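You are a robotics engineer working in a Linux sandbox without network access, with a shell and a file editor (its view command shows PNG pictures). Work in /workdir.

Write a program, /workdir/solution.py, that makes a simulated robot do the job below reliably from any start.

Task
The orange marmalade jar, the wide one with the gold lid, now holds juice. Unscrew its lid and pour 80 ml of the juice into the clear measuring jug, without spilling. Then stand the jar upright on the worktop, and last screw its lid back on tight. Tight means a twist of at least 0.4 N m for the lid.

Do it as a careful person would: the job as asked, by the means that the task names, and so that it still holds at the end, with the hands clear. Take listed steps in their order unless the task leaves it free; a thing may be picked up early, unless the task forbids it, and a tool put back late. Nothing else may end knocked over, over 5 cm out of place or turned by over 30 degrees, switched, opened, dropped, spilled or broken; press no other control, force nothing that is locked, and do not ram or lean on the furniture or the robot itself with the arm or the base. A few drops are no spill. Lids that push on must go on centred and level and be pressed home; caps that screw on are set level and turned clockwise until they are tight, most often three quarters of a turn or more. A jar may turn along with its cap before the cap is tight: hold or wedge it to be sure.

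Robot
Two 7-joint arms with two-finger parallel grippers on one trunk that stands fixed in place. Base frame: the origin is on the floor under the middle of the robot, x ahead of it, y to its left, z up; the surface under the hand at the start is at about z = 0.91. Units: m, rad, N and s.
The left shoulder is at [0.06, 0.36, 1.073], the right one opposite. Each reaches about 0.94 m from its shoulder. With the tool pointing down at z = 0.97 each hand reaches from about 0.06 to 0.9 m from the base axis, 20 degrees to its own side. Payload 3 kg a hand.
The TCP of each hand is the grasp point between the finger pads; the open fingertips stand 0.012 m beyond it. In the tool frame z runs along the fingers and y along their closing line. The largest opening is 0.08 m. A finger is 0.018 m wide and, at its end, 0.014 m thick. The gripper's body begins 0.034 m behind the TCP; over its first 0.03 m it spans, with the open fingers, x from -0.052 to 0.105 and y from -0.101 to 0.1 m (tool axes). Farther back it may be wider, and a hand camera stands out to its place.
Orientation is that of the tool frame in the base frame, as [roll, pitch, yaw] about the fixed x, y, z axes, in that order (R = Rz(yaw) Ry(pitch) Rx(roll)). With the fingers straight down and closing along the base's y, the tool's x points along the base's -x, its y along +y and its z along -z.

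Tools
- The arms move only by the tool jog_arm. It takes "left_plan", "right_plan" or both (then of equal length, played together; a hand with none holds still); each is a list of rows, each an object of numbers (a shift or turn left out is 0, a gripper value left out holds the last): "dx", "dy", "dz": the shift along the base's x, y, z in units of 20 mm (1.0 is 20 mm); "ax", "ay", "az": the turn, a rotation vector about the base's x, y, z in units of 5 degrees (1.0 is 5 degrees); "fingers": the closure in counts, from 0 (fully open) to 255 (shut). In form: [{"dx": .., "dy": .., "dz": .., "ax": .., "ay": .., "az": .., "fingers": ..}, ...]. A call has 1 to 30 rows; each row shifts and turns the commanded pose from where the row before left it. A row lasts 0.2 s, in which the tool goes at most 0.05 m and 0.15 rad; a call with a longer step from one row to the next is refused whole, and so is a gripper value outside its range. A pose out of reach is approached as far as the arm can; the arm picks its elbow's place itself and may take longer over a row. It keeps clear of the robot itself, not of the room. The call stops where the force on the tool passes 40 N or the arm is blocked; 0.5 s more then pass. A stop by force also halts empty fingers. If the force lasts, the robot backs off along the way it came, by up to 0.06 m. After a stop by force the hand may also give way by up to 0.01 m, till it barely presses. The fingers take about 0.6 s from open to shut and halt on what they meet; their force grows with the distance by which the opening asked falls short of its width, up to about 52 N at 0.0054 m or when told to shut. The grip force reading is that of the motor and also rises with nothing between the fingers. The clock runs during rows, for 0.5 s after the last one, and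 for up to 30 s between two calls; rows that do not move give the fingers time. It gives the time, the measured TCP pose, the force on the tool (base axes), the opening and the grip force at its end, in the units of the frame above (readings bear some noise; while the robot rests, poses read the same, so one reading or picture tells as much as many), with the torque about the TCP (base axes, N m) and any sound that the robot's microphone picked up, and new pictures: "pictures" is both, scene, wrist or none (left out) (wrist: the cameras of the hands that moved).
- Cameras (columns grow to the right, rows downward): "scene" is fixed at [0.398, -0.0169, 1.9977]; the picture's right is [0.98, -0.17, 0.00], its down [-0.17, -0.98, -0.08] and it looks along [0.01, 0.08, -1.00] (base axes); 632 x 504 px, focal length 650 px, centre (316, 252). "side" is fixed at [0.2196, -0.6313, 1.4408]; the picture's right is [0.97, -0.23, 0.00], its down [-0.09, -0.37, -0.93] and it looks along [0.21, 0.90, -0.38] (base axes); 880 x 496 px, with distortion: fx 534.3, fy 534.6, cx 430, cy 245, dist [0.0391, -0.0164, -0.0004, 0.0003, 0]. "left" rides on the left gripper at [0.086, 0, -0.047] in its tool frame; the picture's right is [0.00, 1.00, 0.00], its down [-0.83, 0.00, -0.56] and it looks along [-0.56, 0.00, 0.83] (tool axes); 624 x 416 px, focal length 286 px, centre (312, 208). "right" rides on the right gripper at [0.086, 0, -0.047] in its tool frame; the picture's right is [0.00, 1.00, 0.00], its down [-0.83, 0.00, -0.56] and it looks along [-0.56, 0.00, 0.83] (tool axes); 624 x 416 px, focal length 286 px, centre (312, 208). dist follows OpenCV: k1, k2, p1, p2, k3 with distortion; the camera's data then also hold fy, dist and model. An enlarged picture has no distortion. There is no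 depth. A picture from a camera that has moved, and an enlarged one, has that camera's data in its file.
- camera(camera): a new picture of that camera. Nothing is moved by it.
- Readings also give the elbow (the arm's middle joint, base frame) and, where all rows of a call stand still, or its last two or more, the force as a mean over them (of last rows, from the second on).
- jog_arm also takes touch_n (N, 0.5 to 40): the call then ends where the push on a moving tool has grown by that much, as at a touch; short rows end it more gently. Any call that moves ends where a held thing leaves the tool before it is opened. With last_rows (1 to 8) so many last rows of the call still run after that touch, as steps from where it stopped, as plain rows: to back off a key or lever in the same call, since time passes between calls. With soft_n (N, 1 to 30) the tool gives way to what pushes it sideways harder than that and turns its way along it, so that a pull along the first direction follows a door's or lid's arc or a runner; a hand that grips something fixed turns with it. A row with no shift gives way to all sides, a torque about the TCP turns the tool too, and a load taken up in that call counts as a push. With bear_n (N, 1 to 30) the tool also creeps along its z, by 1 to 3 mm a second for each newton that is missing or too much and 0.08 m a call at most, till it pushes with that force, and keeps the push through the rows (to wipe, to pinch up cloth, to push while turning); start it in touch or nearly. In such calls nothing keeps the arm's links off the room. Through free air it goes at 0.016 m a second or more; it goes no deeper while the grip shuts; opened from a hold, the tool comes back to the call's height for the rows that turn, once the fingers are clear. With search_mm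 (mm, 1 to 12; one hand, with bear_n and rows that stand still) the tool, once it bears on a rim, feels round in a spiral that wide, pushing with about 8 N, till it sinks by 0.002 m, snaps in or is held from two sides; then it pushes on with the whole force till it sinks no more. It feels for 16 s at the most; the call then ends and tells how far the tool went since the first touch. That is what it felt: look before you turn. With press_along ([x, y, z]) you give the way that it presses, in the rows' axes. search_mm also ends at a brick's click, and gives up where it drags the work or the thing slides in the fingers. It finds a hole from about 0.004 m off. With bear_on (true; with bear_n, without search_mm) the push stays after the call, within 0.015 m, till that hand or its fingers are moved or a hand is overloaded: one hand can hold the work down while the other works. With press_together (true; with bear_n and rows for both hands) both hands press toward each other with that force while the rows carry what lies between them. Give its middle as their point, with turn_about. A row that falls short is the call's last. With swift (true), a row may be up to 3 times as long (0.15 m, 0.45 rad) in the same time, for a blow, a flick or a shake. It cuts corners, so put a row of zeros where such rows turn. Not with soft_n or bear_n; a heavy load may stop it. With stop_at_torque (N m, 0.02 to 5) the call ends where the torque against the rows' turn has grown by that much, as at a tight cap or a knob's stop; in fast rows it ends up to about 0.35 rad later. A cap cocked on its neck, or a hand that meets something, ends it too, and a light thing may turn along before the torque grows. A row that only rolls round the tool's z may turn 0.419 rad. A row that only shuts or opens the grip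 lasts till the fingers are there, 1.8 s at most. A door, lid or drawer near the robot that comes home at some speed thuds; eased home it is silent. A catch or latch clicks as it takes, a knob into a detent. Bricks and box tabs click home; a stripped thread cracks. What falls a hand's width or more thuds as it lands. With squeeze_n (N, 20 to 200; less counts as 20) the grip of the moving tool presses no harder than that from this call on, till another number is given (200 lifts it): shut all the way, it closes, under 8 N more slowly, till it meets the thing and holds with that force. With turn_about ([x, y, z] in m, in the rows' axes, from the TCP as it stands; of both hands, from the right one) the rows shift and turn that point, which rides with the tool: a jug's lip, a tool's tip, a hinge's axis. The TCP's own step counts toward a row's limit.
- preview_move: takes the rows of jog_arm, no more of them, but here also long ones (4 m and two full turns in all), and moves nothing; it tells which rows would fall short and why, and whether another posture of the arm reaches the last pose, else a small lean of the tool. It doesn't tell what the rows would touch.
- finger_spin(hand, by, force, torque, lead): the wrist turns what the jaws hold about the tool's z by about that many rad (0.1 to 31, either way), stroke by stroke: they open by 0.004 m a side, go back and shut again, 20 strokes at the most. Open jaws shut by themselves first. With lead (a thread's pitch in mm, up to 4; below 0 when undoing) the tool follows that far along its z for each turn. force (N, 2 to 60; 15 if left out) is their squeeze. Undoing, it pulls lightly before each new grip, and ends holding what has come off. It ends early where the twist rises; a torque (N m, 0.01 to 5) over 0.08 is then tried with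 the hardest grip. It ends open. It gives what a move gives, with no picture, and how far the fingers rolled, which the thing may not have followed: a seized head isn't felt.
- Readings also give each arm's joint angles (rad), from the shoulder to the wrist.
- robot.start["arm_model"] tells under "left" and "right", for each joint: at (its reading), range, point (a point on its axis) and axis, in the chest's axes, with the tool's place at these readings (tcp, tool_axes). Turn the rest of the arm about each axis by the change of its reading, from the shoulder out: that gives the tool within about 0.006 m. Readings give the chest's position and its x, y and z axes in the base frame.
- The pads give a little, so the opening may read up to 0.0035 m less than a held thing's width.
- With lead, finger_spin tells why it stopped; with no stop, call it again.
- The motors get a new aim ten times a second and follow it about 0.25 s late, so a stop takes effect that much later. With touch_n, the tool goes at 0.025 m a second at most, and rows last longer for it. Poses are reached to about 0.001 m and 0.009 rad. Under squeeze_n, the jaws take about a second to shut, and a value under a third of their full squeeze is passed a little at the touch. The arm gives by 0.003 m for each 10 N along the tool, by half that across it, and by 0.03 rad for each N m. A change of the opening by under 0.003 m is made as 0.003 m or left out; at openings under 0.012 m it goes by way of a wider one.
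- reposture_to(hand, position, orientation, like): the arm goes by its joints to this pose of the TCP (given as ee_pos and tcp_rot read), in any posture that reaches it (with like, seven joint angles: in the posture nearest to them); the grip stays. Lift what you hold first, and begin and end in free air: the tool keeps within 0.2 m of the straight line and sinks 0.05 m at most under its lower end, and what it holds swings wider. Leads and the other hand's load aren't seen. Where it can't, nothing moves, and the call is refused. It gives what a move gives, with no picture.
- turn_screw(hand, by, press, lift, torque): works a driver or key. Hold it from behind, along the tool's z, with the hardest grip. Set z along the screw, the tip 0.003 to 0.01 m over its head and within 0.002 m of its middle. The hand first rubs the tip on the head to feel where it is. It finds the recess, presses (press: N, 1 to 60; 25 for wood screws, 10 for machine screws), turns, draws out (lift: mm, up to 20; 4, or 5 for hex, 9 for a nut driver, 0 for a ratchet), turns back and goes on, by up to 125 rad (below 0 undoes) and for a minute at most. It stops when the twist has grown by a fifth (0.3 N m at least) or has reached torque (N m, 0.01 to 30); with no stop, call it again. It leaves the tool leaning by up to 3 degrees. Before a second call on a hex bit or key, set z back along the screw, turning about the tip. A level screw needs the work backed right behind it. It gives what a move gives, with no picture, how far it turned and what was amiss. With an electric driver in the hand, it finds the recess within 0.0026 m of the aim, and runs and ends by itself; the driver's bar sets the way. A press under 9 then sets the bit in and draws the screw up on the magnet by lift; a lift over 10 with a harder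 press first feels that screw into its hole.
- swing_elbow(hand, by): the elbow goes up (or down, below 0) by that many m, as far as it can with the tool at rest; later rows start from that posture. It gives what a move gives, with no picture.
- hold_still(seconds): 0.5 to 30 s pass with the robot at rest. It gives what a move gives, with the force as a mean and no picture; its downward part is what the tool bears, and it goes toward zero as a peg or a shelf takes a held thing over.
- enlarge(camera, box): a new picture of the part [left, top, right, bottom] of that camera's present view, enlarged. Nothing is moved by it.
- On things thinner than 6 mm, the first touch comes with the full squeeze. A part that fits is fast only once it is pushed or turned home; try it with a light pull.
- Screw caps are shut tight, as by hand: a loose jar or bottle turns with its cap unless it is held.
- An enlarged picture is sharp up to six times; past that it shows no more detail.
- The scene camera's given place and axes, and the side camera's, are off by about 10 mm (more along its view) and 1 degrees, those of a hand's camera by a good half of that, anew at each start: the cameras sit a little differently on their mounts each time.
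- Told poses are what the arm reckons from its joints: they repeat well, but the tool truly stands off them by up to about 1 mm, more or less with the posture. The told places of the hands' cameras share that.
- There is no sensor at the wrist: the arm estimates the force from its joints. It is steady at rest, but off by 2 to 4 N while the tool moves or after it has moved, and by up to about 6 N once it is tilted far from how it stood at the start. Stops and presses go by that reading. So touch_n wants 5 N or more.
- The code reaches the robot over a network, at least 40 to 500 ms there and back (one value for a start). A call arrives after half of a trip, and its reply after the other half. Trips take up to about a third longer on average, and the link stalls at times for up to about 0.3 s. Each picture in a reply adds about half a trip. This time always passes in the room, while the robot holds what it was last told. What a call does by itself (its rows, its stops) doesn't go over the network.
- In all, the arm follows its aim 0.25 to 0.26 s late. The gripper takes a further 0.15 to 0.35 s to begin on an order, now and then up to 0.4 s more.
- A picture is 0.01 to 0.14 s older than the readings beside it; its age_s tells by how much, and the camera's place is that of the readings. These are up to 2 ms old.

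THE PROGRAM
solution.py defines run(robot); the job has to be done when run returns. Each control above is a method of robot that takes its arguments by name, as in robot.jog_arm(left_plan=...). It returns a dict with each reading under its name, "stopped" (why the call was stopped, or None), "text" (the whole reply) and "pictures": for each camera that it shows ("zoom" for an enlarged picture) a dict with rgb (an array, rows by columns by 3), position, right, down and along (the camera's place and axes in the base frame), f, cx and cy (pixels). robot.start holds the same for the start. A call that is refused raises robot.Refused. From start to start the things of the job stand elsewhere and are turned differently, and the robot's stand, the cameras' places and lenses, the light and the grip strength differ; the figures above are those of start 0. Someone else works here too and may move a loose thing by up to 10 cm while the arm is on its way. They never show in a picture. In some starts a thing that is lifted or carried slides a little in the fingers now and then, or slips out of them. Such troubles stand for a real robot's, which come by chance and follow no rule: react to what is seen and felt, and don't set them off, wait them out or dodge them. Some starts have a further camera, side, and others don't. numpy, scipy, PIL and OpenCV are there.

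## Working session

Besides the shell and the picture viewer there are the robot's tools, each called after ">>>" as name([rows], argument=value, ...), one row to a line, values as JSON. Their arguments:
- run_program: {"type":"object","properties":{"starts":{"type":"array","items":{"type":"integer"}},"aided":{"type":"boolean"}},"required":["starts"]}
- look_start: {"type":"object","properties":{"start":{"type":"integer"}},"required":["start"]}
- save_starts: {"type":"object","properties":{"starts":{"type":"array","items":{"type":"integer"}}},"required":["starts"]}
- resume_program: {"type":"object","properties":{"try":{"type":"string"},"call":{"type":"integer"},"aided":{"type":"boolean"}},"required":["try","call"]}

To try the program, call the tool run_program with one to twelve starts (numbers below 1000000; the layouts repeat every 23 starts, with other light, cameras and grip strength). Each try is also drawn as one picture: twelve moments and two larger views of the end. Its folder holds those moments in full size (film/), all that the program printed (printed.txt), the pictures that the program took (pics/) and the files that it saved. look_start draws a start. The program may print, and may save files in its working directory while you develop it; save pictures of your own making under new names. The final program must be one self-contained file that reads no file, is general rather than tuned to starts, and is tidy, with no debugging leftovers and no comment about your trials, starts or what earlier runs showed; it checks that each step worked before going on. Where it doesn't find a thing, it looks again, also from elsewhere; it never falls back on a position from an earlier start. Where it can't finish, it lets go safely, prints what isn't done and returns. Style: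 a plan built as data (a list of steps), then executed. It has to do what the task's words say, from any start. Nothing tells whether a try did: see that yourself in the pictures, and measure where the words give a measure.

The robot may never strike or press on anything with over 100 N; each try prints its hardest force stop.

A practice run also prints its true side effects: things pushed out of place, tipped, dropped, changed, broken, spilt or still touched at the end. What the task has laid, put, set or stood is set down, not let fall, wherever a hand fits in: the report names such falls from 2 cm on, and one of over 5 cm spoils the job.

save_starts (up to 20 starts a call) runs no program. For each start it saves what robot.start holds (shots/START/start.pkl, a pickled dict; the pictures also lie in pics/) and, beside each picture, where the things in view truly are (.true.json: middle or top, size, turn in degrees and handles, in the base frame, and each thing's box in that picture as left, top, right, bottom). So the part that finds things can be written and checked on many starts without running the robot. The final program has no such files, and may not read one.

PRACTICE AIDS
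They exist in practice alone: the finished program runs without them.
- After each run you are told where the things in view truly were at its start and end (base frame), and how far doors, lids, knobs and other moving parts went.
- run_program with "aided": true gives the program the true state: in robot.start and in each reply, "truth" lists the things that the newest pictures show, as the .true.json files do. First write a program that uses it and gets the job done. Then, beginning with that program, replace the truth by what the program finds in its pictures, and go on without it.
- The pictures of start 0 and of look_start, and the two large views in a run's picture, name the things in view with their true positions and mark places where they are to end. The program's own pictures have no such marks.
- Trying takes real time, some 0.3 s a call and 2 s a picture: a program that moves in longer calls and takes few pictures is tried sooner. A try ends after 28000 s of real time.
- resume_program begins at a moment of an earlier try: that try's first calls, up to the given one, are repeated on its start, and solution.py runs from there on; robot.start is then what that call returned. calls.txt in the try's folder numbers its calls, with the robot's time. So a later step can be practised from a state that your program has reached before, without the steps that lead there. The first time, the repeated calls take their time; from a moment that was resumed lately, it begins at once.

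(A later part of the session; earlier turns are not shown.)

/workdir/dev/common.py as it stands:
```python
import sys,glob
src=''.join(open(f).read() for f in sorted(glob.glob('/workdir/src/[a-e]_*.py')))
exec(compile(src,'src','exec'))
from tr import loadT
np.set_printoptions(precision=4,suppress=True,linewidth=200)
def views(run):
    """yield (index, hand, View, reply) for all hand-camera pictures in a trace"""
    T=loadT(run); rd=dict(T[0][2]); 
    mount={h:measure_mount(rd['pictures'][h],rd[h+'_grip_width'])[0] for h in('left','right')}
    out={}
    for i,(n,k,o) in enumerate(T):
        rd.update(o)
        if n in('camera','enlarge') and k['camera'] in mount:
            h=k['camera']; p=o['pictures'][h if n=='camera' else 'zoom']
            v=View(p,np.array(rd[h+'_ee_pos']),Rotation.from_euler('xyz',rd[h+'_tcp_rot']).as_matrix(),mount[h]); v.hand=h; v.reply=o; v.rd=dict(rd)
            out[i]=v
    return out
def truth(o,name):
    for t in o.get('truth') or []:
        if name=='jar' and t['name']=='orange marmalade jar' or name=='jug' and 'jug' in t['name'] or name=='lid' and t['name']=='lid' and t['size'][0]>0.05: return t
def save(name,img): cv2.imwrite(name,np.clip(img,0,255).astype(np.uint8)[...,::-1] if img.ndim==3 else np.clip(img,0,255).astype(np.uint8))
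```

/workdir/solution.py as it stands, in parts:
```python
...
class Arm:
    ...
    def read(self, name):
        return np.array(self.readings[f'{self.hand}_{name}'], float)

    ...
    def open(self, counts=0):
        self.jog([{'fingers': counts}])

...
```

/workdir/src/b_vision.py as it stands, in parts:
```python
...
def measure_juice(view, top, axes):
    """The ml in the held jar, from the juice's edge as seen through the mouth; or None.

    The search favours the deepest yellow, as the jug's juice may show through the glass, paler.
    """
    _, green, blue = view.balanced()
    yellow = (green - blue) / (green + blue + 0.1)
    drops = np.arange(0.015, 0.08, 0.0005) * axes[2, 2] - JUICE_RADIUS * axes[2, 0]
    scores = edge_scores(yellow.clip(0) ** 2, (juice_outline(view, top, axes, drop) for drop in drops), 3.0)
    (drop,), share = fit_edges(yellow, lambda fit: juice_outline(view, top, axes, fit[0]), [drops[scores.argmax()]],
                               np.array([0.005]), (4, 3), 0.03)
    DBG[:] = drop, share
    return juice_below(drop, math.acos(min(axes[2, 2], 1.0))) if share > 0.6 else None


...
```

```bash
cd /workdir; sed -n 1,266p src/b_vision.py
```

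```text
# ---------------------------------------------------------------- pictures

CAMERA_AT = np.array([0.086, 0.0, -0.0473])
CAMERA_AXES = Rotation.from_matrix([[0, -0.827, -0.562], [1, 0, 0], [0, -0.562, 0.827]]).as_matrix()
WIDER_RIM = np.array([-0.00028, 0.0, 0.00052, 0.02])   # a change of seat that only widens the rim's picture
CELL = 0.002
DBG = []
CELLS = np.dstack(np.meshgrid(np.arange(0.1, 0.9, CELL), np.arange(-0.6, 0.8, CELL), indexing='ij'))


class View:
    """A picture of a hand's camera, with the tool's pose and the error of the camera's mount."""

    def __init__(self, picture, tcp, tool, mount):
        self.rgb = picture['rgb'].astype(np.float32)
        self.grey = np.log(self.rgb.mean(axis=2) + 8)
        self.f, self.centre = picture['f'], np.array([picture['cx'], picture['cy']]) - 0.5
        self.tcp, self.tool = tcp, tool
        self.set_mount(mount)

    def set_mount(self, mount):
        self.place = self.tcp + self.tool @ (CAMERA_AT + CAMERA_AXES @ mount[:3])
        self.axes = self.tool @ CAMERA_AXES @ turned(mount[3:])

    def project(self, points):
        seen = (points - self.place) @ self.axes
        return self.f * seen[..., :2] / np.maximum(seen[..., 2:], 1e-3) + self.centre

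    def chart(self, image, height):
        """An image of this view as a map of the level at that height."""
        return sample(image, self.project(above(CELLS, height)))

    def balanced(self):
        """Red, green and blue, with the colour cast of the pale surfaces taken out."""
        pixels = self.rgb[::4, ::4].reshape(-1, 3)
        pale = (pixels.min(axis=1) > 0.7 * pixels.max(axis=1)) & (pixels[:, 1] >= np.median(pixels[:, 1]))
        white = np.median(pixels[pale], axis=0) if pale.any() else np.full(3, 128.0)
        return np.moveaxis(self.rgb / white, 2, 0).astype(np.float32)

    def gold(self):
        """From 0 to 1: yellow, but not as red as the juice; white glints within count too."""
        red, green, blue = self.balanced()
        yellow = (green - blue) / (green + blue + 0.1)
        orange = (red - green) / (green - blue + 0.05).clip(0.05)
        gold = (5 * yellow).clip(0, 1) * (4 * (0.75 - orange)).clip(0, 1)
        return np.maximum(gold, ndimage.binary_erosion(ndimage.binary_fill_holes(gold > 0.5), iterations=2))


def sample(image, pixels):
    """An image's values at an (n x m) array of places; nan outside it."""
    places = np.clip(pixels, -1e4, 1e4).astype(np.float32)
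    return cv2.remap(image, places, None, cv2.INTER_LINEAR, borderValue=(np.nan,) * 3)


def blurred(image, sigma):
    return cv2.GaussianBlur(image, (0, 0), sigma)


def edge_scores(image, outlines, reach):
    """For each outline (pixels and normals), how much the image rises across it."""
    pixels, normals = (np.array(part) for part in zip(*outlines))
    image = blurred(image, 0.5 * reach)
    rise = sample(image, pixels + reach * normals) - sample(image, pixels - reach * normals)
    return np.nan_to_num(rise).clip(-0.2, 0.3).mean(axis=1)


def fit_edges(image, outline, guess, spread, reaches, least):
    """Fit the numbers of a shape so that its outline lies on the image's edges.

    outline(numbers) gives pixels and the normals along which the image rises there. spread tells
    how far the numbers may stray from the guess, reaches how far to look in each round (pixels).
    Returns the numbers and the share of the outline that lies on an edge.
    """
    numbers = guess = np.array(guess, float)
    image = blurred(image, 0.8)
    for reach in reaches:
        pixels, normals = outline(numbers)
        steps = np.arange(-reach - 1, reach + 1.1, 0.5)
        lines = sample(image, pixels[:, None] + steps[:, None] * normals[:, None])
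        slope, steps = np.nan_to_num(lines[:, 2:] - lines[:, :-2]), steps[1:-1]
        best = (slope * (1 - 0.5 * (steps / (reach + 1)) ** 2))[:, 1:-1].argmax(axis=1) + 1
        before, peak, after = (slope[np.arange(len(best)), best + k] for k in (-1, 0, 1))
        fine = 0.25 * np.clip((after - before) / np.maximum(2 * peak - before - after, 1e-9), -2, 2)
        edges, seen = pixels + (steps[best] + fine)[:, None] * normals, peak > least

        def misses(trial):
            return ((outline(trial)[0] - edges) * normals).sum(axis=1)

        def cost(trial):
            miss, soft = misses(trial)[seen], 0.25 * reach
            return np.r_[np.sign(miss) * soft * np.sqrt(np.log1p((miss / soft) ** 2)), (trial - guess) / spread]

        numbers = least_squares(cost, numbers, x_scale=spread, max_nfev=15).x
    return numbers, np.mean(seen & (abs(misses(numbers)) < 0.6 * reach))


def pad_edges(width):
    """Points on the edges of the dark finger pads, the edges' directions, and the ways out."""
    side, tip, root, outer, inner, back = 0.00866, 0.012, -0.00354, 0.00926, -0.00011, 0.00802
    edges = np.array([
        [(side, 0.002, tip), (side, outer - 0.002, tip), (0, 0, 1)],
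        [(side, outer, tip - 0.003), (side, outer, root + 0.004), (0, 1, 0)],
        [(side - 0.002, back, root), (0.003 - side, back, root), (0, 1, 0)],
        [(-side, outer - 0.002, root), (-side, 0.002, root), (-1, 0, 0)],
        [(-side, inner, root + 0.001), (-side, inner, root + 0.007), (0, -1, 0)]])
    start, end, out = np.repeat(edges, 8, axis=0).transpose(1, 0, 2)
    points = start + np.tile(np.linspace(0, 1, 8), 5)[:, None] * (end - start) + [0, width / 2, 0]
    return [np.vstack([part, part * [1, -1, 1]]) for part in (points, end - start, out)]


def measure_mount(picture, width):
    """How a hand's camera sits off its told place (shift and turn), from the open fingers.

    With it comes the share of the pads' edges, of those within the picture, that fit.
    """
    view = View(picture, np.zeros(3), np.eye(3), np.zeros(6))
    points, along, out = pad_edges(width)

    def outline(mount):
        view.set_mount(mount)
        pixels = view.project(points)
        normals = (view.project(points + 0.01 * along) - pixels)[:, ::-1] * [1, -1]
        side = np.sign(((view.project(points + 1e-4 * out) - pixels) * normals).sum(axis=1))
        return pixels, normals * (side / length(normals))[:, None]

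    def mean_in_picture(values):
        return np.nansum(values, axis=1) / np.isfinite(values).sum(axis=1).clip(0.4 * len(points))

    normals = outline(np.zeros(6))[1]
    slopes = np.dstack(np.gradient(blurred(view.grey, 1.8))[::-1])
    across, deep = np.arange(-0.015, 0.0151, 0.001), np.arange(-0.028, 0.0281, 0.001)
    shifts = np.stack(np.meshgrid(across, across, deep), -1).reshape(-1, 3)
    scores = [mean_in_picture((sample(slopes, view.project(points - (part @ CAMERA_AXES.T)[:, None]))
                               * normals).sum(axis=2).clip(-0.03, 0.08)) for part in np.array_split(shifts, 6)]
    guess = np.r_[shifts[np.concatenate(scores).argmax()], 0, 0, 0]
    mount, share = fit_edges(view.grey, outline, guess, np.repeat([0.01, 0.004], 3), (4, 3, 2), 0.04)
    return mount, share / np.isfinite(sample(view.grey, outline(mount)[0][None])).mean().clip(0.4)


def inward_normals(pixels):
    """The unit normals of a closed convex curve, towards its inside."""
    normals = (np.roll(pixels, -1, 0) - np.roll(pixels, 1, 0))[:, ::-1] * [1, -1]
    side = np.sign(((pixels.mean(axis=0) - pixels) * normals).sum(axis=1))
    return normals * (side / np.maximum(length(normals), 1e-9))[:, None]


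def lid_outline(view, top, axes=np.eye(3)):
    """The silhouette of the lid with the middle of its top there."""
    rings = np.array([view.project(top + ring(*size) @ axes.T) for size in LID_RINGS])
    normals = inward_normals(rings[0])
    return rings[(rings * normals).sum(axis=2).argmin(axis=0), np.arange(len(normals))], normals


def disc(radius):
    steps = np.arange(-round(radius / CELL), round(radius / CELL) + 1) * CELL
    return (np.hypot(*np.meshgrid(steps, steps)) <= radius).astype(np.float32)


def near(spot, within):
    return length(CELLS - spot[:2]) <= within


def best_cell(scores):
    index = np.unravel_index(scores.argmax(), scores.shape)
    return CELLS[index], scores[index]


def clear_best(scores):
    """The best cell, if no other comes near its score; else None."""
    spot, score = best_cell(scores)
    DBG[:] = score, scores[~near(spot, 0.04)].max()
    return spot if score > 1.35 * scores[~near(spot, 0.04)].max() else None


def find_lid(view, height, cells=True):
    """The spot, among the cells, of the gold lid whose top is at that height, with its score; or None."""
    gold = view.gold()
    chart = np.nan_to_num(view.chart(gold, height - 0.004))
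    inner, middle, outer = (cv2.filter2D(chart, -1, disc(r) / disc(r).sum()) for r in (0.028, 0.036, 0.046))
    spot, score = best_cell(cells * (inner - (outer * 0.046 ** 2 - middle * 0.036 ** 2) / (0.046 ** 2 - 0.036 ** 2)))
    reach = max(4.0, 0.004 * view.f / length(above(spot, height) - view.place))
    spot, share = fit_edges(gold, lambda xy: lid_outline(view, above(xy, height)), spot, np.full(2, 0.01),
                            (reach, 0.75 * reach, 0.5 * reach), 0.06)
    DBG[:] = spot, score, share
    return (spot, score) if score > 0.78 and share > 0.45 else None


def locate_lid(view, guess):
    """The middle of the top of a level lid that is close to the camera and near the guess; or None."""
    gold = view.gold()
    fits = [fit_edges(gold, lambda top: lid_outline(view, top), guess, np.full(3, 0.005), (*first, 10, 5, 4), 0.06)
            for first in ((10,), (20,), (40, 30, 20))]
    top, share = max(fits, key=lambda fit: fit[1])
    face = np.nan_to_num(sample(gold, view.project(top + np.array([ring(0.01), ring(0.02)])))).mean()
    DBG[:] = top, share, face
    return top if share > 0.5 and face > 0.6 and length(top - guess) < 0.03 else None


def upward_normals(pixels):
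    """The unit normals of an arc that runs across the picture, towards its top."""
    normals = np.gradient(pixels, axis=0)[:, ::-1] * [1, -1]
    return -normals * (np.sign(normals[:, 1]) / length(normals))[:, None]


def rim_outline(view, top, axes):
    """The open jar's edges as seen from behind: the dark rim's outer one afar, its inner one nearby,
    and the upper one of the dark band that the shoulder makes on the far wall.
    """
    out = ring(1.0, count=90)
    sides = np.r_[np.ones(90), -np.ones(90)]
    out, sides = (part[np.r_[out[:, 0] > -0.25, out[:, 0] < -0.2]] for part in (np.vstack([out, out]), sides))
    middle, along = top + RIM_RADIUS * out @ axes.T, np.cross(UP, out) @ axes.T
    across = np.cross(middle - view.place, along)
    pixels = view.project(middle + RIM_BEAD * across * (sides / length(across))[:, None])
    normals = (view.project(middle + 1e-4 * along) - view.project(middle))[:, ::-1] * [1, -1]
    normals *= (np.sign(((pixels - view.project(middle)) * normals).sum(axis=1)) / length(normals))[:, None]
    band = view.project(top + (BAND_RADIUS * heading(np.linspace(-0.55, 0.55, 24)) - BAND_DEPTH * UP) @ axes.T)
    return np.vstack([pixels, band]), np.vstack([normals, upward_normals(band)])


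def jar_pose(tcp, tool, seat):
    """The middle of the rim and the axes of a held jar; seat is (ahead, left, up, pitch) in the hand."""
    return tcp + tool @ LEVEL @ seat[:3], tool @ LEVEL @ turned([0, seat[3], 0])


def find_seat(view, guess, play):
    """How the open jar sits before the hand (see jar_pose), each number within its play of the guess; or None.

    The glass shows many lines side by side, so fits from several starts compete.
    """
    def outline(seat):
        return rim_outline(view, *jar_pose(view.tcp, view.tool, seat))

    def best_fit(starts, searches=((3, 3), (8, 5, 4, 3))):
        fits = [fit_edges(view.grey, outline, start, np.array([0.003, 0.003, 0.003, 0.02]), reaches, 0.06)
                for start in starts for reaches in searches]
        return fits[edge_scores(view.grey, (outline(seat) for seat, _ in fits), 1.5).argmax()]

    seat, share = best_fit([guess])
    if share < 0.8:
        ranges = [np.linspace(-most, most, min(2 * round(most / step) + 1, 49))
                  for most, step in zip(play, (0.001, 0.001, 0.001, 0.1))]
        starts = guess + np.stack(np.meshgrid(*ranges), -1).reshape(-1, 4)
        scores = edge_scores(view.grey, map(outline, starts), 2.0)
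        seat, share = best_fit([seat, *starts[scores.argsort()[-4:]]])
    DBG[:] = seat, share
    if share < 0.58:
        return None
    return best_fit(seat + np.outer(range(4), WIDER_RIM), [(2, 2, 2, 2, 2)])[0]


def rim_is_at(view, seat):
    """Whether the view shows the held jar still in that seat."""
    score = edge_scores(view.grey, [rim_outline(view, *jar_pose(view.tcp, view.tool, seat))], 2.0)[0]
    debug('still', score)
    return score > 0.07


def juice_outline(view, top, axes, drop):
    """The juice's edge on the jar's far wall, with its surface lying by drop lower than the rim's middle."""
    wall = JUICE_RADIUS * heading(np.radians(np.linspace(-45, 45, 45))) @ axes.T
    pixels = view.project(top + wall - (wall[:, 2:] + drop) / axes[2, 2] * axes[:, 2])
    return pixels, -upward_normals(pixels)
```

```bash
cd /workdir; sed -i 's/math.acos(min(axes\[2, 2\], 1.0))) if share > 0.6 else None/math.acos(min(axes[2, 2], 1.0))) if share > 0.45 else None/' src/b_vision.py; grep -n "share > 0.45" src/b_vision.py; cat dev/build_audit.sh; bash dev/build_audit.sh; python3 -c "import ast;ast.parse(open('/workdir/solution.py').read())"; tail -40 solution.py; cat dev/t31.py
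```

```text
186:    return (spot, score) if score > 0.78 and share > 0.45 else None
279:    return juice_below(drop, math.acos(min(axes[2, 2], 1.0))) if share > 0.45 else None
#!/bin/bash
cd /workdir; sed 's/Job.clear_hands, Job.clear_opener/_final, Job.clear_opener/' src/f_run.py > /tmp/f.py
cat src/[a-e]_*.py dev/audit.py /tmp/f.py dev/trace.py > solution.py; echo "_LOUD=False" >> solution.py; python3 -m py_compile solution.py
            except (Trouble, robot.Refused) as trouble:
                print(f'Could not {aim}: {trouble}.')
                failures[index] += 1
                if failures[index] == TRIES:
                    raise
                undo(job)
                index -= back
    except (Trouble, robot.Refused) as trouble:
        print(f'Giving up: {trouble}. Not done:', '; '.join(step[0] for step in PLAN[index:]))
        try:
            job.clear_hands()
        except (Trouble, robot.Refused) as trouble:
            print(f'The hands stay where they are: {trouble}.')
    else:
        print(f'Done: {job.poured_ml:.0f} ml poured, and the jar is shut.')

import pickle as _pk, traceback as _tb, builtins as _bi
np.set_printoptions(precision=4, suppress=True, linewidth=170)
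class _Traced:
    def __init__(s, r): s._r=r; s.start=r.start; s.Refused=r.Refused; s.log=[('start',{},r.start)]; s.seen={}
    def __getattr__(s, n):
        def f(**k):
            o=getattr(s._r,n)(**k); s.log.append((n,k,o))
            return o
        return f
_run=run
def run(robot):
    global print, debug
    t=_Traced(robot); lines=[]
    def debug(*a):
        lines.append('[%d] '%(len(t.log)-1)+' '.join(('%.4g'%x if isinstance(x,(float,np.floating)) else str(x)) for x in a))
        if _LOUD: _bi.print(lines[-1])
    def print(*a):
        debug(*a)
        if not _LOUD: _bi.print(lines[-1][:170])
    try: _run(t)
    except Exception: lines.append(_tb.format_exc()); _bi.print(lines[-1].strip().split("\n")[-1][:200])
    open('log.txt','w').write('\n'.join(lines)+'\n')
    _pk.dump(t.log,open('trace.pkl','wb'))
_LOUD=False
from common import *
import pickle,sys
def audit(path,verbose=False):
    rgb,f,c,place,axes,jug,ml=pickle.load(open(path,'rb'))
    v=View(dict(rgb=rgb,f=f,cx=c[0]+.5,cy=c[1]+.5),np.zeros(3),np.eye(3),np.zeros(6)); v.place=place; v.axes=axes
    R,G,B=np.moveaxis(v.rgb,2,0); yel=((R-B)/(R+B+10)).astype(np.float32)
    # fit juice band: near arc top & bottom + side edges; params x,y,z0,z1,r0
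    slope=(JUG_RIM-JUG_FOOT)/JUG_HEIGHT
    def arc(p,z,a):
        r=p[4]+slope*(z-0.003); b=math.atan2(place[1]-p[1],place[0]-p[0])
        px=v.project(above(p[:2],z)+r*heading(b+a)); n=np.gradient(px,axis=0)[:,::-1]*[1,-1]; n/=length(n)[:,None]; return px,n
    a=np.radians(np.linspace(-72,72,60)); af=np.radians(np.linspace(100,260,50))
    def ol(p,far=True):
        p0,n0=arc(p,p[2],a); p1,n1=arc(p,p[3],a); p2,n2=arc(p,p[3],af)
        n0*=np.sign(n0[:,1:]); n1*=-np.sign(n1[:,1:]); n2*=-np.sign(n2[:,1:])  # picture is upside down
        zs=np.linspace(p[2]+.002,p[3]-.001,10); b=math.atan2(place[1]-p[1],place[0]-p[0]); t=math.acos(p[4]/length(place[:2]-p[:2]))
        s=[v.project(np.array([above(p[:2],z)+(p[4]+slope*(z-.003))*heading(np.array(b+sg*t)) for z in zs])) for sg in(-1,1)]
        ns=[np.tile([np.sign(p0[:,0].mean()-q[0,0]),0],(10,1)) for q in s]
        return np.vstack([p0,p1,p2,*s]),np.vstack([n0,n1,n2,*ns])
    best=None
    for dz in(-.003,0,.003):
        g=[*jug,0.003+dz,0.016+dz,0.043]
        p,sh=fit_edges(yel,ol,g,np.array([.01,.01,.005,.005,.00005]),(14,8,4,3),0.006)
        if best is None or sh>best[1]: best=p,sh
    p,sh=best
    h=p[3]-p[2]; r0=p[4]; r1=r0+slope*h; vol=1e6*math.pi*h*(r0*r0+r0*r1+r1*r1)/3
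    im=rgb.copy()
    for q in ol(p)[0]: cv2.circle(im,(int(round(q[0])),int(round(q[1]))),1,(0,255,0),-1)
    # ticks
    red=((R-G)/(R+G+10)).astype(np.float32); out=[]
    zs=np.arange(0.017,0.09,0.0001); an=np.radians(np.arange(-60,60,1.)); b=math.atan2(place[1]-p[1],place[0]-p[0])
    P=np.array([above(p[:2],z+p[2]-.003)+(0.045+slope*z+.0002)*heading(b+an) for z in zs])
    ch=np.nan_to_num(sample(red,v.project(P))); ch=ch-ndimage.median_filter(ch,(41,1)); ch=ndimage.uniform_filter1d(ch,12,axis=1)
    k=(ch.clip(0)**2)[:80].sum(0).argmax(); col=ch[:,k]
    pk=[i for i in range(3,len(col)-3) if col[i]==col[max(0,i-20):i+20].max() and col[i]>0.07]
    cen=[np.average(zs[max(i-7,0):i+8],weights=col[max(i-7,0):i+8].clip(0)**2) for i in pk]
    tv=[1e6*math.pi*(z-.003)*(r0*r0+r0*(r0+slope*(z-.003))+(r0+slope*(z-.003))**2)/3 for z in cen]
    print(path.split('/')[-2],'gauge %.1f'%ml,'geom %.1f'%vol,'h %.2f'%(1000*h),'z0 %.1f'%(1000*p[2]),'share %.2f'%sh,'off',np.round(1000*(p[:2]-jug),1),'ticks',np.round(1000*np.array(cen),1),np.round(tv))
    save('/tmp/aud_%s.png'%path.split('/')[-2],im[::-1,::-1])
for r in sorted(glob.glob('/workdir/runs/%s*/audit.pkl'%sys.argv[1])): audit(r)
```

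>>> run_program(starts=[96,97,98,99,100,101,102,103,104,105,106,107])

```text
start 96: the program ran to its end; ended at 399 s after 204 calls; force stops 0; side effects: none; picture: runs/046_start96/film.png
truly, at the start (base frame, m): orange marmalade jar middle [0.564, -0.121, 0.961], turned 23.0 degrees; measuring jug middle [0.43, 0.148, 0.982], turned -40.0 degrees; main worktop top [0.69, 0.236, 0.91], turned 90.0 degrees; lid middle [0.677, -0.23, 1.004], turned 110.0 degrees; lid middle [0.564, -0.121, 1.009], turned 23.0 degrees; spice jar middle [0.677, -0.23, 0.96], turned 110.0 degrees; salt shaker middle [0.762, -0.3, 0.954], turned 90.0 degrees; front right burner knob middle [0.567, -0.465, 0.926], turned to 230.0 degrees (shut 0.0, open 245.0); blender plug middle [0.58, 0.297, 0.978], turned 0.0 degrees
truly, at the end (base frame, m): orange marmalade jar middle [0.45, -0.209, 0.961], turned 23.0 degrees; measuring jug middle [0.43, 0.148, 0.982], turned -40.0 degrees; main worktop top [0.69, 0.236, 0.91], turned 90.0 degrees; lid middle [0.45, -0.209, 1.009], turned 110.0 degrees; blender plug middle [0.58, 0.297, 0.978], turned 0.0 degrees
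truly, parts that move: front right burner knob turns from 0 (shut) to 245 (open) degrees: 230 at the start, 230 to 230 on the way, 230 at the end; blender rotor turns from 0 (shut) to 360 (open) degrees: 0 at the start, 0 to 0 on the way, 0 at the end; blender button slides from 0 (shut) to 3 (open) mm: -0 at the start, -0 to -0 on the way, -0 at the end; back right burner knob turns from 0 (shut) to 245 (open) degrees: 0 at the start, 0 to 0 on the way, 0 at the end; oven knob turns from 0 (shut) to 245 (open) degrees: 0 at the start, 0 to 0 on the way, 0 at the end; back left burner knob turns from 0 (shut) to 245 (open) degrees: 0 at the start, 0 to 0 on the way, 0 at the end
[204] Done: 80 ml poured, and the jar is shut.

start 97: the program ran to its end; ended at 379 s after 197 calls; force stops 0; side effects: none; picture: runs/046_start97/film.png
truly, at the start (base frame, m): orange marmalade jar middle [0.477, -0.148, 0.961], turned -93.0 degrees; measuring jug middle [0.437, 0.065, 0.982], turned -39.0 degrees; main worktop top [0.69, 0.186, 0.91], turned 90.0 degrees; blender plug middle [0.58, 0.247, 0.978], turned 0.0 degrees; lid middle [0.565, -0.203, 1.004], turned 110.0 degrees; lid middle [0.477, -0.148, 1.009], turned -93.0 degrees; blender rotor middle [0.643, -0.046, 0.942], turned to 0.0 degrees (shut 0.0, open 360.0)
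truly, at the end (base frame, m): orange marmalade jar middle [0.39, -0.181, 0.961], turned -92.0 degrees; measuring jug middle [0.437, 0.065, 0.982], turned -39.0 degrees; main worktop top [0.69, 0.186, 0.91], turned 90.0 degrees; lid middle [0.39, -0.181, 1.009], turned -92.0 degrees; blender plug middle [0.58, 0.247, 0.978], turned 0.0 degrees; lid middle [0.565, -0.203, 1.004], turned 110.0 degrees
truly, parts that move: blender rotor turns from 0 (shut) to 360 (open) degrees: 0 at the start, 0 to 0 on the way, 0 at the end; front right burner knob turns from 0 (shut) to 245 (open) degrees: 230 at the start, 230 to 230 on the way, 230 at the end; back right burner knob turns from 0 (shut) to 245 (open) degrees: 0 at the start, 0 to 0 on the way, 0 at the end
[197] Done: 80 ml poured, and the jar is shut.

start 98: the program ran to its end; ended at 395 s after 199 calls; force stops 0; side effects: none; picture: runs/046_start98/film.png
truly, at the start (base frame, m): orange marmalade jar middle [0.419, 0.163, 0.961], turned 139.0 degrees; measuring jug middle [0.343, 0.385, 0.982], turned -77.0 degrees; main worktop top [0.69, 0.236, 0.91], turned 90.0 degrees; lid middle [0.419, 0.163, 1.009], turned 139.0 degrees; lid middle [0.565, -0.105, 1.004], turned 110.0 degrees; spice jar middle [0.565, -0.105, 0.96], turned 110.0 degrees; dial middle [0.57, 0.68, 0.958], turned to 0.0 degrees (shut 0.0, open 355.0); blender plug middle [0.58, 0.297, 0.978], turned 0.0 degrees; blender rotor middle [0.643, 0.004, 0.942], turned to 0.0 degrees (shut 0.0, open 360.0)
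truly, at the end (base frame, m): orange marmalade jar middle [0.419, 0.059, 0.961], turned 138.0 degrees; measuring jug middle [0.343, 0.385, 0.982], turned -77.0 degrees; main worktop top [0.69, 0.236, 0.91], turned 90.0 degrees; lid middle [0.419, 0.059, 1.01], turned 144.0 degrees; blender plug middle [0.58, 0.297, 0.978], turned 0.0 degrees
truly, parts that move: dial turns from 0 (shut) to 355 (open) degrees: 0 at the start, 0 to 0 on the way, 0 at the end; blender rotor turns from 0 (shut) to 360 (open) degrees: 0 at the start, 0 to 0 on the way, 0 at the end; front right burner knob turns from 0 (shut) to 245 (open) degrees: 230 at the start, 230 to 230 on the way, 230 at the end; back right burner knob turns from 0 (shut) to 245 (open) degrees: 0 at the start, 0 to 0 on the way, 0 at the end
[199] Done: 84 ml poured, and the jar is shut.

start 99: the program ran to its end; ended at 494 s after 215 calls; force stops 0; side effects: none; picture: runs/046_start99/film.png
truly, at the start (base frame, m): orange marmalade jar middle [0.658, -0.111, 0.961], turned 74.0 degrees; measuring jug middle [0.41, 0.117, 0.982], turned -140.0 degrees; main worktop top [0.79, 0.086, 0.91], turned 90.0 degrees; lid middle [0.665, -0.215, 1.004], turned 110.0 degrees; lid middle [0.658, -0.111, 1.009], turned 74.0 degrees; spice jar middle [0.665, -0.215, 0.96], turned 110.0 degrees
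truly, at the end (base frame, m): orange marmalade jar middle [0.513, -0.12, 0.961], turned 71.0 degrees; measuring jug middle [0.41, 0.117, 0.982], turned -140.0 degrees; main worktop top [0.79, 0.086, 0.91], turned 90.0 degrees; lid middle [0.513, -0.12, 1.009], turned 74.0 degrees
truly, parts that move: blender rotor turns from 0 (shut) to 360 (open) degrees: 0 at the start, 0 to 0 on the way, 0 at the end; blender button slides from 0 (shut) to 3 (open) mm: -0 at the start, -0 to -0 on the way, -0 at the end
[215] Done: 79 ml poured, and the jar is shut.

start 100: the program ran to its end; ended at 469 s after 218 calls; force stops 0; side effects: none; picture: runs/046_start100/film.png
truly, at the start (base frame, m): orange marmalade jar middle [0.55, -0.035, 0.961], turned 154.0 degrees; measuring jug middle [0.315, 0.3, 0.982], turned -39.0 degrees; main worktop top [0.69, 0.136, 0.91], turned 90.0 degrees; lid middle [0.55, -0.035, 1.009], turned 154.0 degrees; lid middle [0.565, -0.284, 1.004], turned 110.0 degrees; blender plug middle [0.58, 0.197, 0.978], turned 0.0 degrees; blender rotor middle [0.643, -0.096, 0.942], turned to 0.0 degrees (shut 0.0, open 360.0); spice jar middle [0.565, -0.284, 0.96], turned 110.0 degrees
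truly, at the end (base frame, m): orange marmalade jar middle [0.478, -0.026, 0.961], turned 148.0 degrees; measuring jug middle [0.315, 0.3, 0.982], turned -39.0 degrees; main worktop top [0.69, 0.136, 0.91], turned 90.0 degrees; lid middle [0.478, -0.026, 1.01], turned -117.0 degrees; blender plug middle [0.58, 0.197, 0.978], turned 0.0 degrees
truly, parts that move: blender rotor turns from 0 (shut) to 360 (open) degrees: 0 at the start, 0 to 0 on the way, 0 at the end; blender button slides from 0 (shut) to 3 (open) mm: -0 at the start, -0 to -0 on the way, -0 at the end; front right burner knob turns from 0 (shut) to 245 (open) degrees: 230 at the start, 230 to 230 on the way, 230 at the end; back right burner knob turns from 0 (shut) to 245 (open) degrees: 0 at the start, 0 to 0 on the way, 0 at the end; dial turns from 0 (shut) to 355 (open) degrees: 0 at the start, 0 to 0 on the way, 0 at the end
[218] Done: 78 ml poured, and the jar is shut.

start 101: the program ran to its end; ended at 364 s after 183 calls; force stops 0; side effects: none; picture: runs/046_start101/film.png
truly, at the start (base frame, m): orange marmalade jar middle [0.349, -0.02, 0.961], turned 155.0 degrees; measuring jug middle [0.388, 0.538, 0.982], turned 64.0 degrees; main worktop top [0.69, 0.186, 0.91], turned 90.0 degrees; lid middle [0.349, -0.02, 1.009], turned 155.0 degrees; lid middle [0.565, -0.119, 1.004], turned 110.0 degrees; blender plug middle [0.58, 0.247, 0.978], turned 0.0 degrees; dial middle [0.57, 0.63, 0.958], turned to 0.0 degrees (shut 0.0, open 355.0)
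truly, at the end (base frame, m): orange marmalade jar middle [0.349, -0.02, 0.961], turned 155.0 degrees; measuring jug middle [0.388, 0.538, 0.982], turned 64.0 degrees; main worktop top [0.69, 0.186, 0.91], turned 90.0 degrees; blender plug middle [0.58, 0.247, 0.978], turned 0.0 degrees; dial middle [0.57, 0.63, 0.958], turned to 0.0 degrees (shut 0.0, open 355.0); lid middle [0.349, -0.02, 1.009], turned 157.0 degrees; kitchen timer middle [0.57, 0.63, 0.927], turned 30.0 degrees
truly, parts that move: dial turns from 0 (shut) to 355 (open) degrees: 0 at the start, 0 to 0 on the way, 0 at the end; front right burner knob turns from 0 (shut) to 245 (open) degrees: 230 at the start, 230 to 230 on the way, 230 at the end; blender rotor turns from 0 (shut) to 360 (open) degrees: 0 at the start, 0 to 0 on the way, 0 at the end
[183] Done: 81 ml poured, and the jar is shut.

start 102: the program ran to its end; ended at 492 s after 217 calls; force stops 0; side effects: none; picture: runs/046_start102/film.png
truly, at the start (base frame, m): orange marmalade jar middle [0.419, -0.161, 0.961], turned -67.0 degrees; measuring jug middle [0.402, 0.183, 0.982], turned 54.0 degrees; main worktop top [0.69, 0.186, 0.91], turned 90.0 degrees; lid middle [0.419, -0.161, 1.009], turned -67.0 degrees; blender plug middle [0.58, 0.247, 0.978], turned 0.0 degrees; lid middle [0.674, -0.28, 1.004], turned 110.0 degrees
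truly, at the end (base frame, m): orange marmalade jar middle [0.362, -0.151, 0.961], turned -74.0 degrees; measuring jug middle [0.402, 0.183, 0.982], turned 54.0 degrees; main worktop top [0.69, 0.186, 0.91], turned 90.0 degrees; lid middle [0.362, -0.151, 1.01], turned 25.0 degrees; blender plug middle [0.58, 0.247, 0.978], turned 0.0 degrees
truly, parts that move: blender rotor turns from 0 (shut) to 360 (open) degrees: 0 at the start, 0 to 0 on the way, 0 at the end; front right burner knob turns from 0 (shut) to 245 (open) degrees: 230 at the start, 230 to 230 on the way, 230 at the end; back right burner knob turns from 0 (shut) to 245 (open) degrees: 0 at the start, 0 to 0 on the way, 0 at the end
[217] Done: 85 ml poured, and the jar is shut.

start 103: the program ran to its end; ended at 366 s after 194 calls; force stops 0; side effects: none; picture: runs/046_start103/film.png
truly, at the start (base frame, m): orange marmalade jar middle [0.275, -0.057, 0.961], turned -105.0 degrees; measuring jug middle [0.323, 0.103, 0.982], turned -21.0 degrees; main worktop top [0.69, 0.186, 0.91], turned 90.0 degrees; lid middle [0.565, -0.223, 1.004], turned 110.0 degrees; spice jar middle [0.565, -0.223, 0.96], turned 110.0 degrees; salt shaker middle [0.65, -0.293, 0.954], turned 90.0 degrees; blender plug middle [0.58, 0.247, 0.978], turned 0.0 degrees; blender rotor middle [0.643, -0.046, 0.942], turned to 0.0 degrees (shut 0.0, open 360.0)
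truly, at the end (base frame, m): orange marmalade jar middle [0.33, -0.151, 0.961], turned -108.0 degrees; measuring jug middle [0.323, 0.103, 0.982], turned -21.0 degrees; main worktop top [0.69, 0.186, 0.91], turned 90.0 degrees; lid middle [0.33, -0.151, 1.01], turned 7.0 degrees; lid middle [0.565, -0.223, 1.004], turned 110.0 degrees; blender rotor middle [0.643, -0.046, 0.942], turned to 0.0 degrees (shut 0.0, open 360.0); blender plug middle [0.58, 0.247, 0.978], turned 0.0 degrees; spice jar middle [0.565, -0.223, 0.96], turned 110.0 degrees; salt shaker middle [0.65, -0.293, 0.954], turned 90.0 degrees
truly, parts that move: blender rotor turns from 0 (shut) to 360 (open) degrees: 0 at the start, 0 to 0 on the way, 0 at the end; front right burner knob turns from 0 (shut) to 245 (open) degrees: 230 at the start, 230 to 230 on the way, 230 at the end; back right burner knob turns from 0 (shut) to 245 (open) degrees: 0 at the start, 0 to 0 on the way, 0 at the end
[194] Done: 80 ml poured, and the jar is shut.

start 104: the program ran to its end; ended at 416 s after 210 calls; force stops 0; side effects: none; picture: runs/046_start104/film.png
truly, at the start (base frame, m): orange marmalade jar middle [0.427, -0.165, 0.961], turned 28.0 degrees; measuring jug middle [0.365, 0.248, 0.982], turned 28.0 degrees; main worktop top [0.74, 0.136, 0.91], turned 90.0 degrees; lid middle [0.427, -0.165, 1.009], turned 28.0 degrees; lid middle [0.615, -0.384, 1.004], turned 110.0 degrees; blender plug middle [0.63, 0.197, 0.978], turned 0.0 degrees; spice jar middle [0.615, -0.384, 0.96], turned 110.0 degrees
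truly, at the end (base frame, m): orange marmalade jar middle [0.391, -0.12, 0.961], turned 27.0 degrees; measuring jug middle [0.365, 0.248, 0.982], turned 28.0 degrees; main worktop top [0.74, 0.136, 0.91], turned 90.0 degrees; lid middle [0.391, -0.12, 1.01], turned 117.0 degrees; blender plug middle [0.63, 0.197, 0.978], turned 0.0 degrees
truly, parts that move: blender rotor turns from 0 (shut) to 360 (open) degrees: 0 at the start, 0 to 0 on the way, 0 at the end; front right burner knob turns from 0 (shut) to 245 (open) degrees: 230 at the start, 230 to 230 on the way, 230 at the end
[210] Done: 82 ml poured, and the jar is shut.

start 105: the program ran to its end; ended at 501 s after 212 calls; force stops 0; side effects: none; picture: runs/046_start105/film.png
truly, at the start (base frame, m): orange marmalade jar middle [0.274, -0.198, 0.961], turned 119.0 degrees; measuring jug middle [0.36, 0.351, 0.982], turned 85.0 degrees; main worktop top [0.69, 0.186, 0.91], turned 90.0 degrees; blender plug middle [0.58, 0.247, 0.978], turned 0.0 degrees; lid middle [0.274, -0.198, 1.009], turned 119.0 degrees; lid middle [0.663, -0.28, 1.004], turned 110.0 degrees
truly, at the end (base frame, m): orange marmalade jar middle [0.302, -0.12, 0.961], turned 121.0 degrees; measuring jug middle [0.36, 0.351, 0.982], turned 85.0 degrees; main worktop top [0.69, 0.186, 0.91], turned 90.0 degrees; lid middle [0.302, -0.12, 1.009], turned -152.0 degrees; blender plug middle [0.58, 0.247, 0.978], turned 0.0 degrees
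truly, parts that move: blender rotor turns from 0 (shut) to 360 (open) degrees: 0 at the start, 0 to 0 on the way, 0 at the end; front right burner knob turns from 0 (shut) to 245 (open) degrees: 230 at the start, 230 to 230 on the way, 230 at the end; back right burner knob turns from 0 (shut) to 245 (open) degrees: 0 at the start, 0 to 0 on the way, 0 at the end; dial turns from 0 (shut) to 355 (open) degrees: 0 at the start, 0 to 0 on the way, 0 at the end
[212] Done: 81 ml poured, and the jar is shut.

start 106: the program ran to its end; ended at 222 s after 130 calls; force stops 0; side effects: jam jar tipped; spilled 99 ml or g; something was spilt; picture: runs/046_start106/film.png
truly, at the start (base frame, m): orange marmalade jar middle [0.39, -0.144, 0.961], turned -5.0 degrees; measuring jug middle [0.513, 0.113, 0.982], turned 25.0 degrees; main worktop top [0.79, -0.014, 0.91], turned 90.0 degrees; lid middle [0.665, -0.312, 1.004], turned 110.0 degrees; blender plug middle [0.68, 0.047, 0.978], turned 0.0 degrees; lid middle [0.39, -0.144, 1.009], turned -5.0 degrees; spice jar middle [0.665, -0.312, 0.96], turned 110.0 degrees
truly, at the end (base frame, m): orange marmalade jar middle [0.385, -0.207, 0.946], turned -24.0 degrees; measuring jug middle [0.513, 0.113, 0.982], turned 25.0 degrees; main worktop top [0.79, -0.014, 0.91], turned 90.0 degrees; lid middle [0.454, -0.291, 0.917], turned -70.0 degrees; lid middle [0.665, -0.312, 1.004], turned 110.0 degrees; blender plug middle [0.68, 0.047, 0.978], turned 0.0 degrees; spice jar middle [0.665, -0.312, 0.96], turned 110.0 degrees
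truly, parts that move: blender rotor turns from 0 (shut) to 360 (open) degrees: 0 at the start, 0 to 0 on the way, 0 at the end
[86] Could not pour 80 ml into the jug: the left hand did not get to [ 0.417 -0.15   1.136] (stopped in row 10 (left hand): the held thing left the tool; the commanded po
[94] Could not pour 80 ml into the jug: the jar does not stand where it was.
[102] Could not pour 80 ml into the jug: the jar does not stand where it was.
[110] Could not pour 80 ml into the jug: the jar does not stand where it was.
[118] Could not pour 80 ml into the jug: the jar does not stand where it was.
[126] Could not pour 80 ml into the jug: the jar does not stand where it was.
[126] Giving up: the jar does not stand where it was. Not done: pour 80 ml into the jug; stand the jar upright; screw the lid on tight; take the hands away

start 107: the program ran to its end; ended at 349 s after 149 calls; force stops 0; side effects: jam jar/cap on the floor; jam jar is still touched; picture: runs/046_start107/film.png
truly, at the start (base frame, m): orange marmalade jar middle [0.484, 0.02, 0.961], turned -49.0 degrees; measuring jug middle [0.331, 0.339, 0.982], turned 60.0 degrees; main worktop top [0.69, 0.186, 0.91], turned 90.0 degrees; lid middle [0.484, 0.02, 1.009], turned -49.0 degrees; lid middle [0.481, -0.28, 1.004], turned 110.0 degrees; blender plug middle [0.58, 0.247, 0.978], turned 0.0 degrees; blender rotor middle [0.643, -0.046, 0.942], turned to 0.0 degrees (shut 0.0, open 360.0); spice jar middle [0.481, -0.28, 0.96], turned 110.0 degrees
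truly, at the end (base frame, m): orange marmalade jar middle [0.484, 0.018, 0.961], turned -41.0 degrees; measuring jug middle [0.331, 0.339, 0.982], turned 60.0 degrees; main worktop top [0.69, 0.186, 0.91], turned 90.0 degrees; blender rotor middle [0.643, -0.046, 0.942], turned to 0.0 degrees (shut 0.0, open 360.0); blender plug middle [0.58, 0.247, 0.978], turned 0.0 degrees; spice jar middle [0.481, -0.28, 0.96], turned 110.0 degrees; lid middle [0.481, -0.28, 1.004], turned 110.0 degrees; hand blender middle [0.809, 0.021, 0.94], turned -68.0 degrees; salt shaker middle [0.566, -0.35, 0.954], turned 90.0 degrees; blender cord middle [0.802, 0.295, 0.915]; potato masher middle [0.888, -0.216, 0.939], turned 102.0 degrees
truly, parts that move: blender rotor turns from 0 (shut) to 360 (open) degrees: 0 at the start, 0 to 0 on the way, 0 at the end; front right burner knob turns from 0 (shut) to 245 (open) degrees: 230 at the start, 230 to 230 on the way, 230 at the end; back right burner knob turns from 0 (shut) to 245 (open) degrees: 0 at the start, 0 to 0 on the way, 0 at the end; blender button slides from 0 (shut) to 3 (open) mm: -0 at the start, -0 to -0 on the way, -0 at the end; dial turns from 0 (shut) to 355 (open) degrees: 0 at the start, 0 to 0 on the way, 0 at the end
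[142] Could not screw the lid on tight: the right hand did not get to [0.486 0.019 1.1  ] (out of reach).
[147] Giving up: the right arm would meet the other one. Not done: screw the lid on tight; take the hands away
[149] The hands stay where they are: the right arm would meet the other one.
```

```bash
cd /workdir; cat runs/046_start107/log.txt | cut -c1-200; echo; sed -n 1,200p runs/046_start106/log.txt | cut -c1-200 | head -70
```

```text
[0] == measure the cameras' mounts 0
[2] == find the jar and the jug 0
[10] survey [0.48   0.0188] [0.32  0.326] 0.7362 0.2601
[10] == make room round the jar 10.8
[10] station [0.48   0.0188] 3.902
[10] == hold the jar 10.8
[21] == unscrew the lid 41.8
[30] pull 0.0024 [ 1.8 -2.4 -8.7] 0.059
[36] pull 0.0031 [ -0.7  -0.4 -11.4] 0.06
[42] pull 0.0016 [-0.1  0.6 -6.4] 0.0585
[48] pull 0.0032 [  0.6  -0.6 -13.9] 0.0604
[54] pull 0.0051 [-1.2  0.  -0.2] 0.0568
[56] lid place [ 0.5761 -0.1498] 75 1.208
[65] == pour 80 ml into the jug 151
[68] open jar [ 0.0095  0.      0.0452 -0.0002] [ 0.0091 -0.0005  0.0449  0.0075] 0.9138
[71] seat [ 5.556  -0.3866 44.7897 10.7944]
[72] pour yaw 72.55 1.315
[77] seat [ 6.0607 -0.4942 43.9452  5.2557]
[77] gauge 153.4 0.05707 1
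[79] jug [0.322 0.328] 0.7148 0.7148
[82] seat [ 5.849  -0.432  44.1921  7.5284]
[82] gauge 151.9 0.04844 1
[82] POURED 0 full 151.9 extra 3
[84] still 0.2016
[84] jug [0.322 0.328] 0.5392 0.5392
[87] aimed 77.54 77.25
[91] seat [ 5.8648 -0.4463 44.1679  5.2542]
[91] gauge 103.7 0.05942 1
[91] POURED 48.27 full 151.9 extra 3
[93] still 0.02886
[97] seat [  5.0421  -0.5981  43.837  -47.7898]
[97] gauge 103.9 0.06126 1
[97] POURED 48.07 full 151.9 extra 3.198
[99] still 0.152
[99] jug [0.324 0.328] 0.5651 0.5651
[102] aimed 80.6 80.56
[106] seat [  4.9545  -0.5383  43.9556 -46.125 ]
[106] gauge 82.38 0.06382 1
[106] POURED 69.56 full 151.9 extra 3.198
[108] still 0.1832
[108] jug [0.326 0.328] 0.5256 0.5256
[111] aimed 82.33 82.54
[115] seat [  5.0313  -0.5695  43.8328 -48.5272]
[115] gauge 68.71 0.06688 0.9556
[115] POURED 83.23 full 151.9 extra 3.123
[115] == stand the jar upright 266.3
[118] loose lid [ 0.5788 -0.1462] 0.9492 1
[119] lid place [ 0.5788 -0.1462] 30 1.147
[125] stood [0.4763 0.0186 0.9728] [-0.8 -0.5 -1.2]
[128] open jar [ 0.0081  0.0002  0.0395 -0.0295] [ 0.0084 -0.0003  0.0393 -0.0129] 0.931
[131] seat [ 9.7895 -0.4941 45.5568 11.889 ]
[131] == screw the lid on tight 297
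[131] lid place [ 0.5788 -0.1462] 30 1.147
[142] Could not screw the lid on tight: the right hand did not get to [0.486 0.019 1.1  ] (out of reach).
[147] Giving up: the right arm would meet the other one. Not done: screw the lid on tight; take the hands away
[149] The hands stay where they are: the right arm would meet the other one.

[0] == measure the cameras' mounts 0
[2] == find the jar and the jug 0
[10] survey [ 0.3918 -0.1448] [0.498 0.106] 0.6715 0.2671
[10] == make room round the jar 10.8
[10] station [ 0.42 -0.15] -11.79
[25] == hold the jar 36.3
[36] == unscrew the lid 64.2
[45] pull 0.0024 [ 0.8 -0.6 -9.3] 0.0588
[51] pull 0.0027 [  0.9  -1.7 -11.2] 0.0594
[57] pull 0.0026 [  1.   -2.3 -11.2] 0.059
[63] pull 0.0025 [-0.4 -0.8 -9.4] 0.0587
[69] pull 0.0058 [-1.1  2.1 -0.8] 0.0565
[71] lid place [ 0.4537 -0.2907] 150 1.304
[79] == pour 80 ml into the jug 155
[82] open jar [ 0.0095 -0.      0.0455  0.0011] [ 0.0083 -0.0002  0.0459  0.0201] 0.8879
[85] seat [ 5.659   0.0589 46.0848 22.9946]
[86] Could not pour 80 ml into the jug: the left hand did not get to [ 0.417 -0.15   1.136] (stopped in row 10 (left hand): the held thing left the tool; the commanded pose is now the measured one).
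[86] == pour 80 ml into the jug 164.6
[90] open jar [ 0.0641  0.0006 -0.0738  0.0018] [ 0.0176 -0.0332 -0.0713  0.0318] 0.2845
[92] open jar [ 0.0646  0.     -0.1248 -0.0002] [ 0.0742 -0.0447 -0.1256  0.0024] 0.1638
[94] open jar [ 0.0945  0.0009 -0.0944 -0.0002] [ 0.0448 -0.0404 -0.095   0.0086] 0.3793
[94] Could not pour 80 ml into the jug: the jar does not stand where it was.
[94] == pour 80 ml into the jug 174.4
[98] open jar [ 0.0641  0.0003 -0.0751  0.0017] [ 0.0295 -0.0351 -0.0767 -0.0129] 0.2241
[100] open jar [ 0.064  -0.0006 -0.1244 -0.0002] [ 0.0739 -0.045  -0.1251  0.0023] 0.1638
[102] open jar [ 0.0953  0.0005 -0.0945  0.0007] [ 0.0445 -0.0405 -0.094   0.0092] 0.3966
[102] Could not pour 80 ml into the jug: the jar does not stand where it was.
[102] == pour 80 ml into the jug 184.8
[106] open jar [ 0.0644  0.     -0.0745  0.0016] [ 0.0178 -0.0342 -0.0719  0.0281] 0.3276
[108] open jar [ 0.065   0.0003 -0.1236 -0.0043] [ 0.0324 -0.0415 -0.125   0.0008] 0.1983
[110] open jar [ 0.0945  0.0005 -0.0956  0.0018] [ 0.0441 -0.041  -0.0953  0.0086] 0.3707
[110] Could not pour 80 ml into the jug: the jar does not stand where it was.
[110] == pour 80 ml into the jug 195.2
[114] open jar [ 0.0636 -0.     -0.0744  0.0038] [ 0.0166 -0.034  -0.0701  0.0329] 0.3017
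[116] open jar [ 0.0651 -0.0007 -0.1241 -0.0046] [ 0.0302 -0.042  -0.1245 -0.0164] 0.2586
[118] open jar [ 0.0946  0.0004 -0.0942  0.0037] [ 0.0437 -0.0408 -0.0935  0.0068] 0.3879
[118] Could not pour 80 ml into the jug: the jar does not stand where it was.
[118] == pour 80 ml into the jug 205.9
[122] open jar [ 0.0652  0.0004 -0.0737 -0.0002] [ 0.019  -0.0339 -0.0711  0.0292] 0.3017
[124] open jar [ 0.0642 -0.0001 -0.1245 -0.0033] [ 0.0746 -0.0448 -0.125  -0.001 ] 0.1638
[126] open jar [ 0.094  -0.0002 -0.0946  0.0048] [ 0.0435 -0.0412 -0.0937  0.0114] 0.3879
[126] Could not pour 80 ml into the jug: the jar does not stand where it was.
[126] Giving up: the jar does not stand where it was. Not done: pour 80 ml into the jug; stand the jar upright; screw the lid on tight; take the hands away
```

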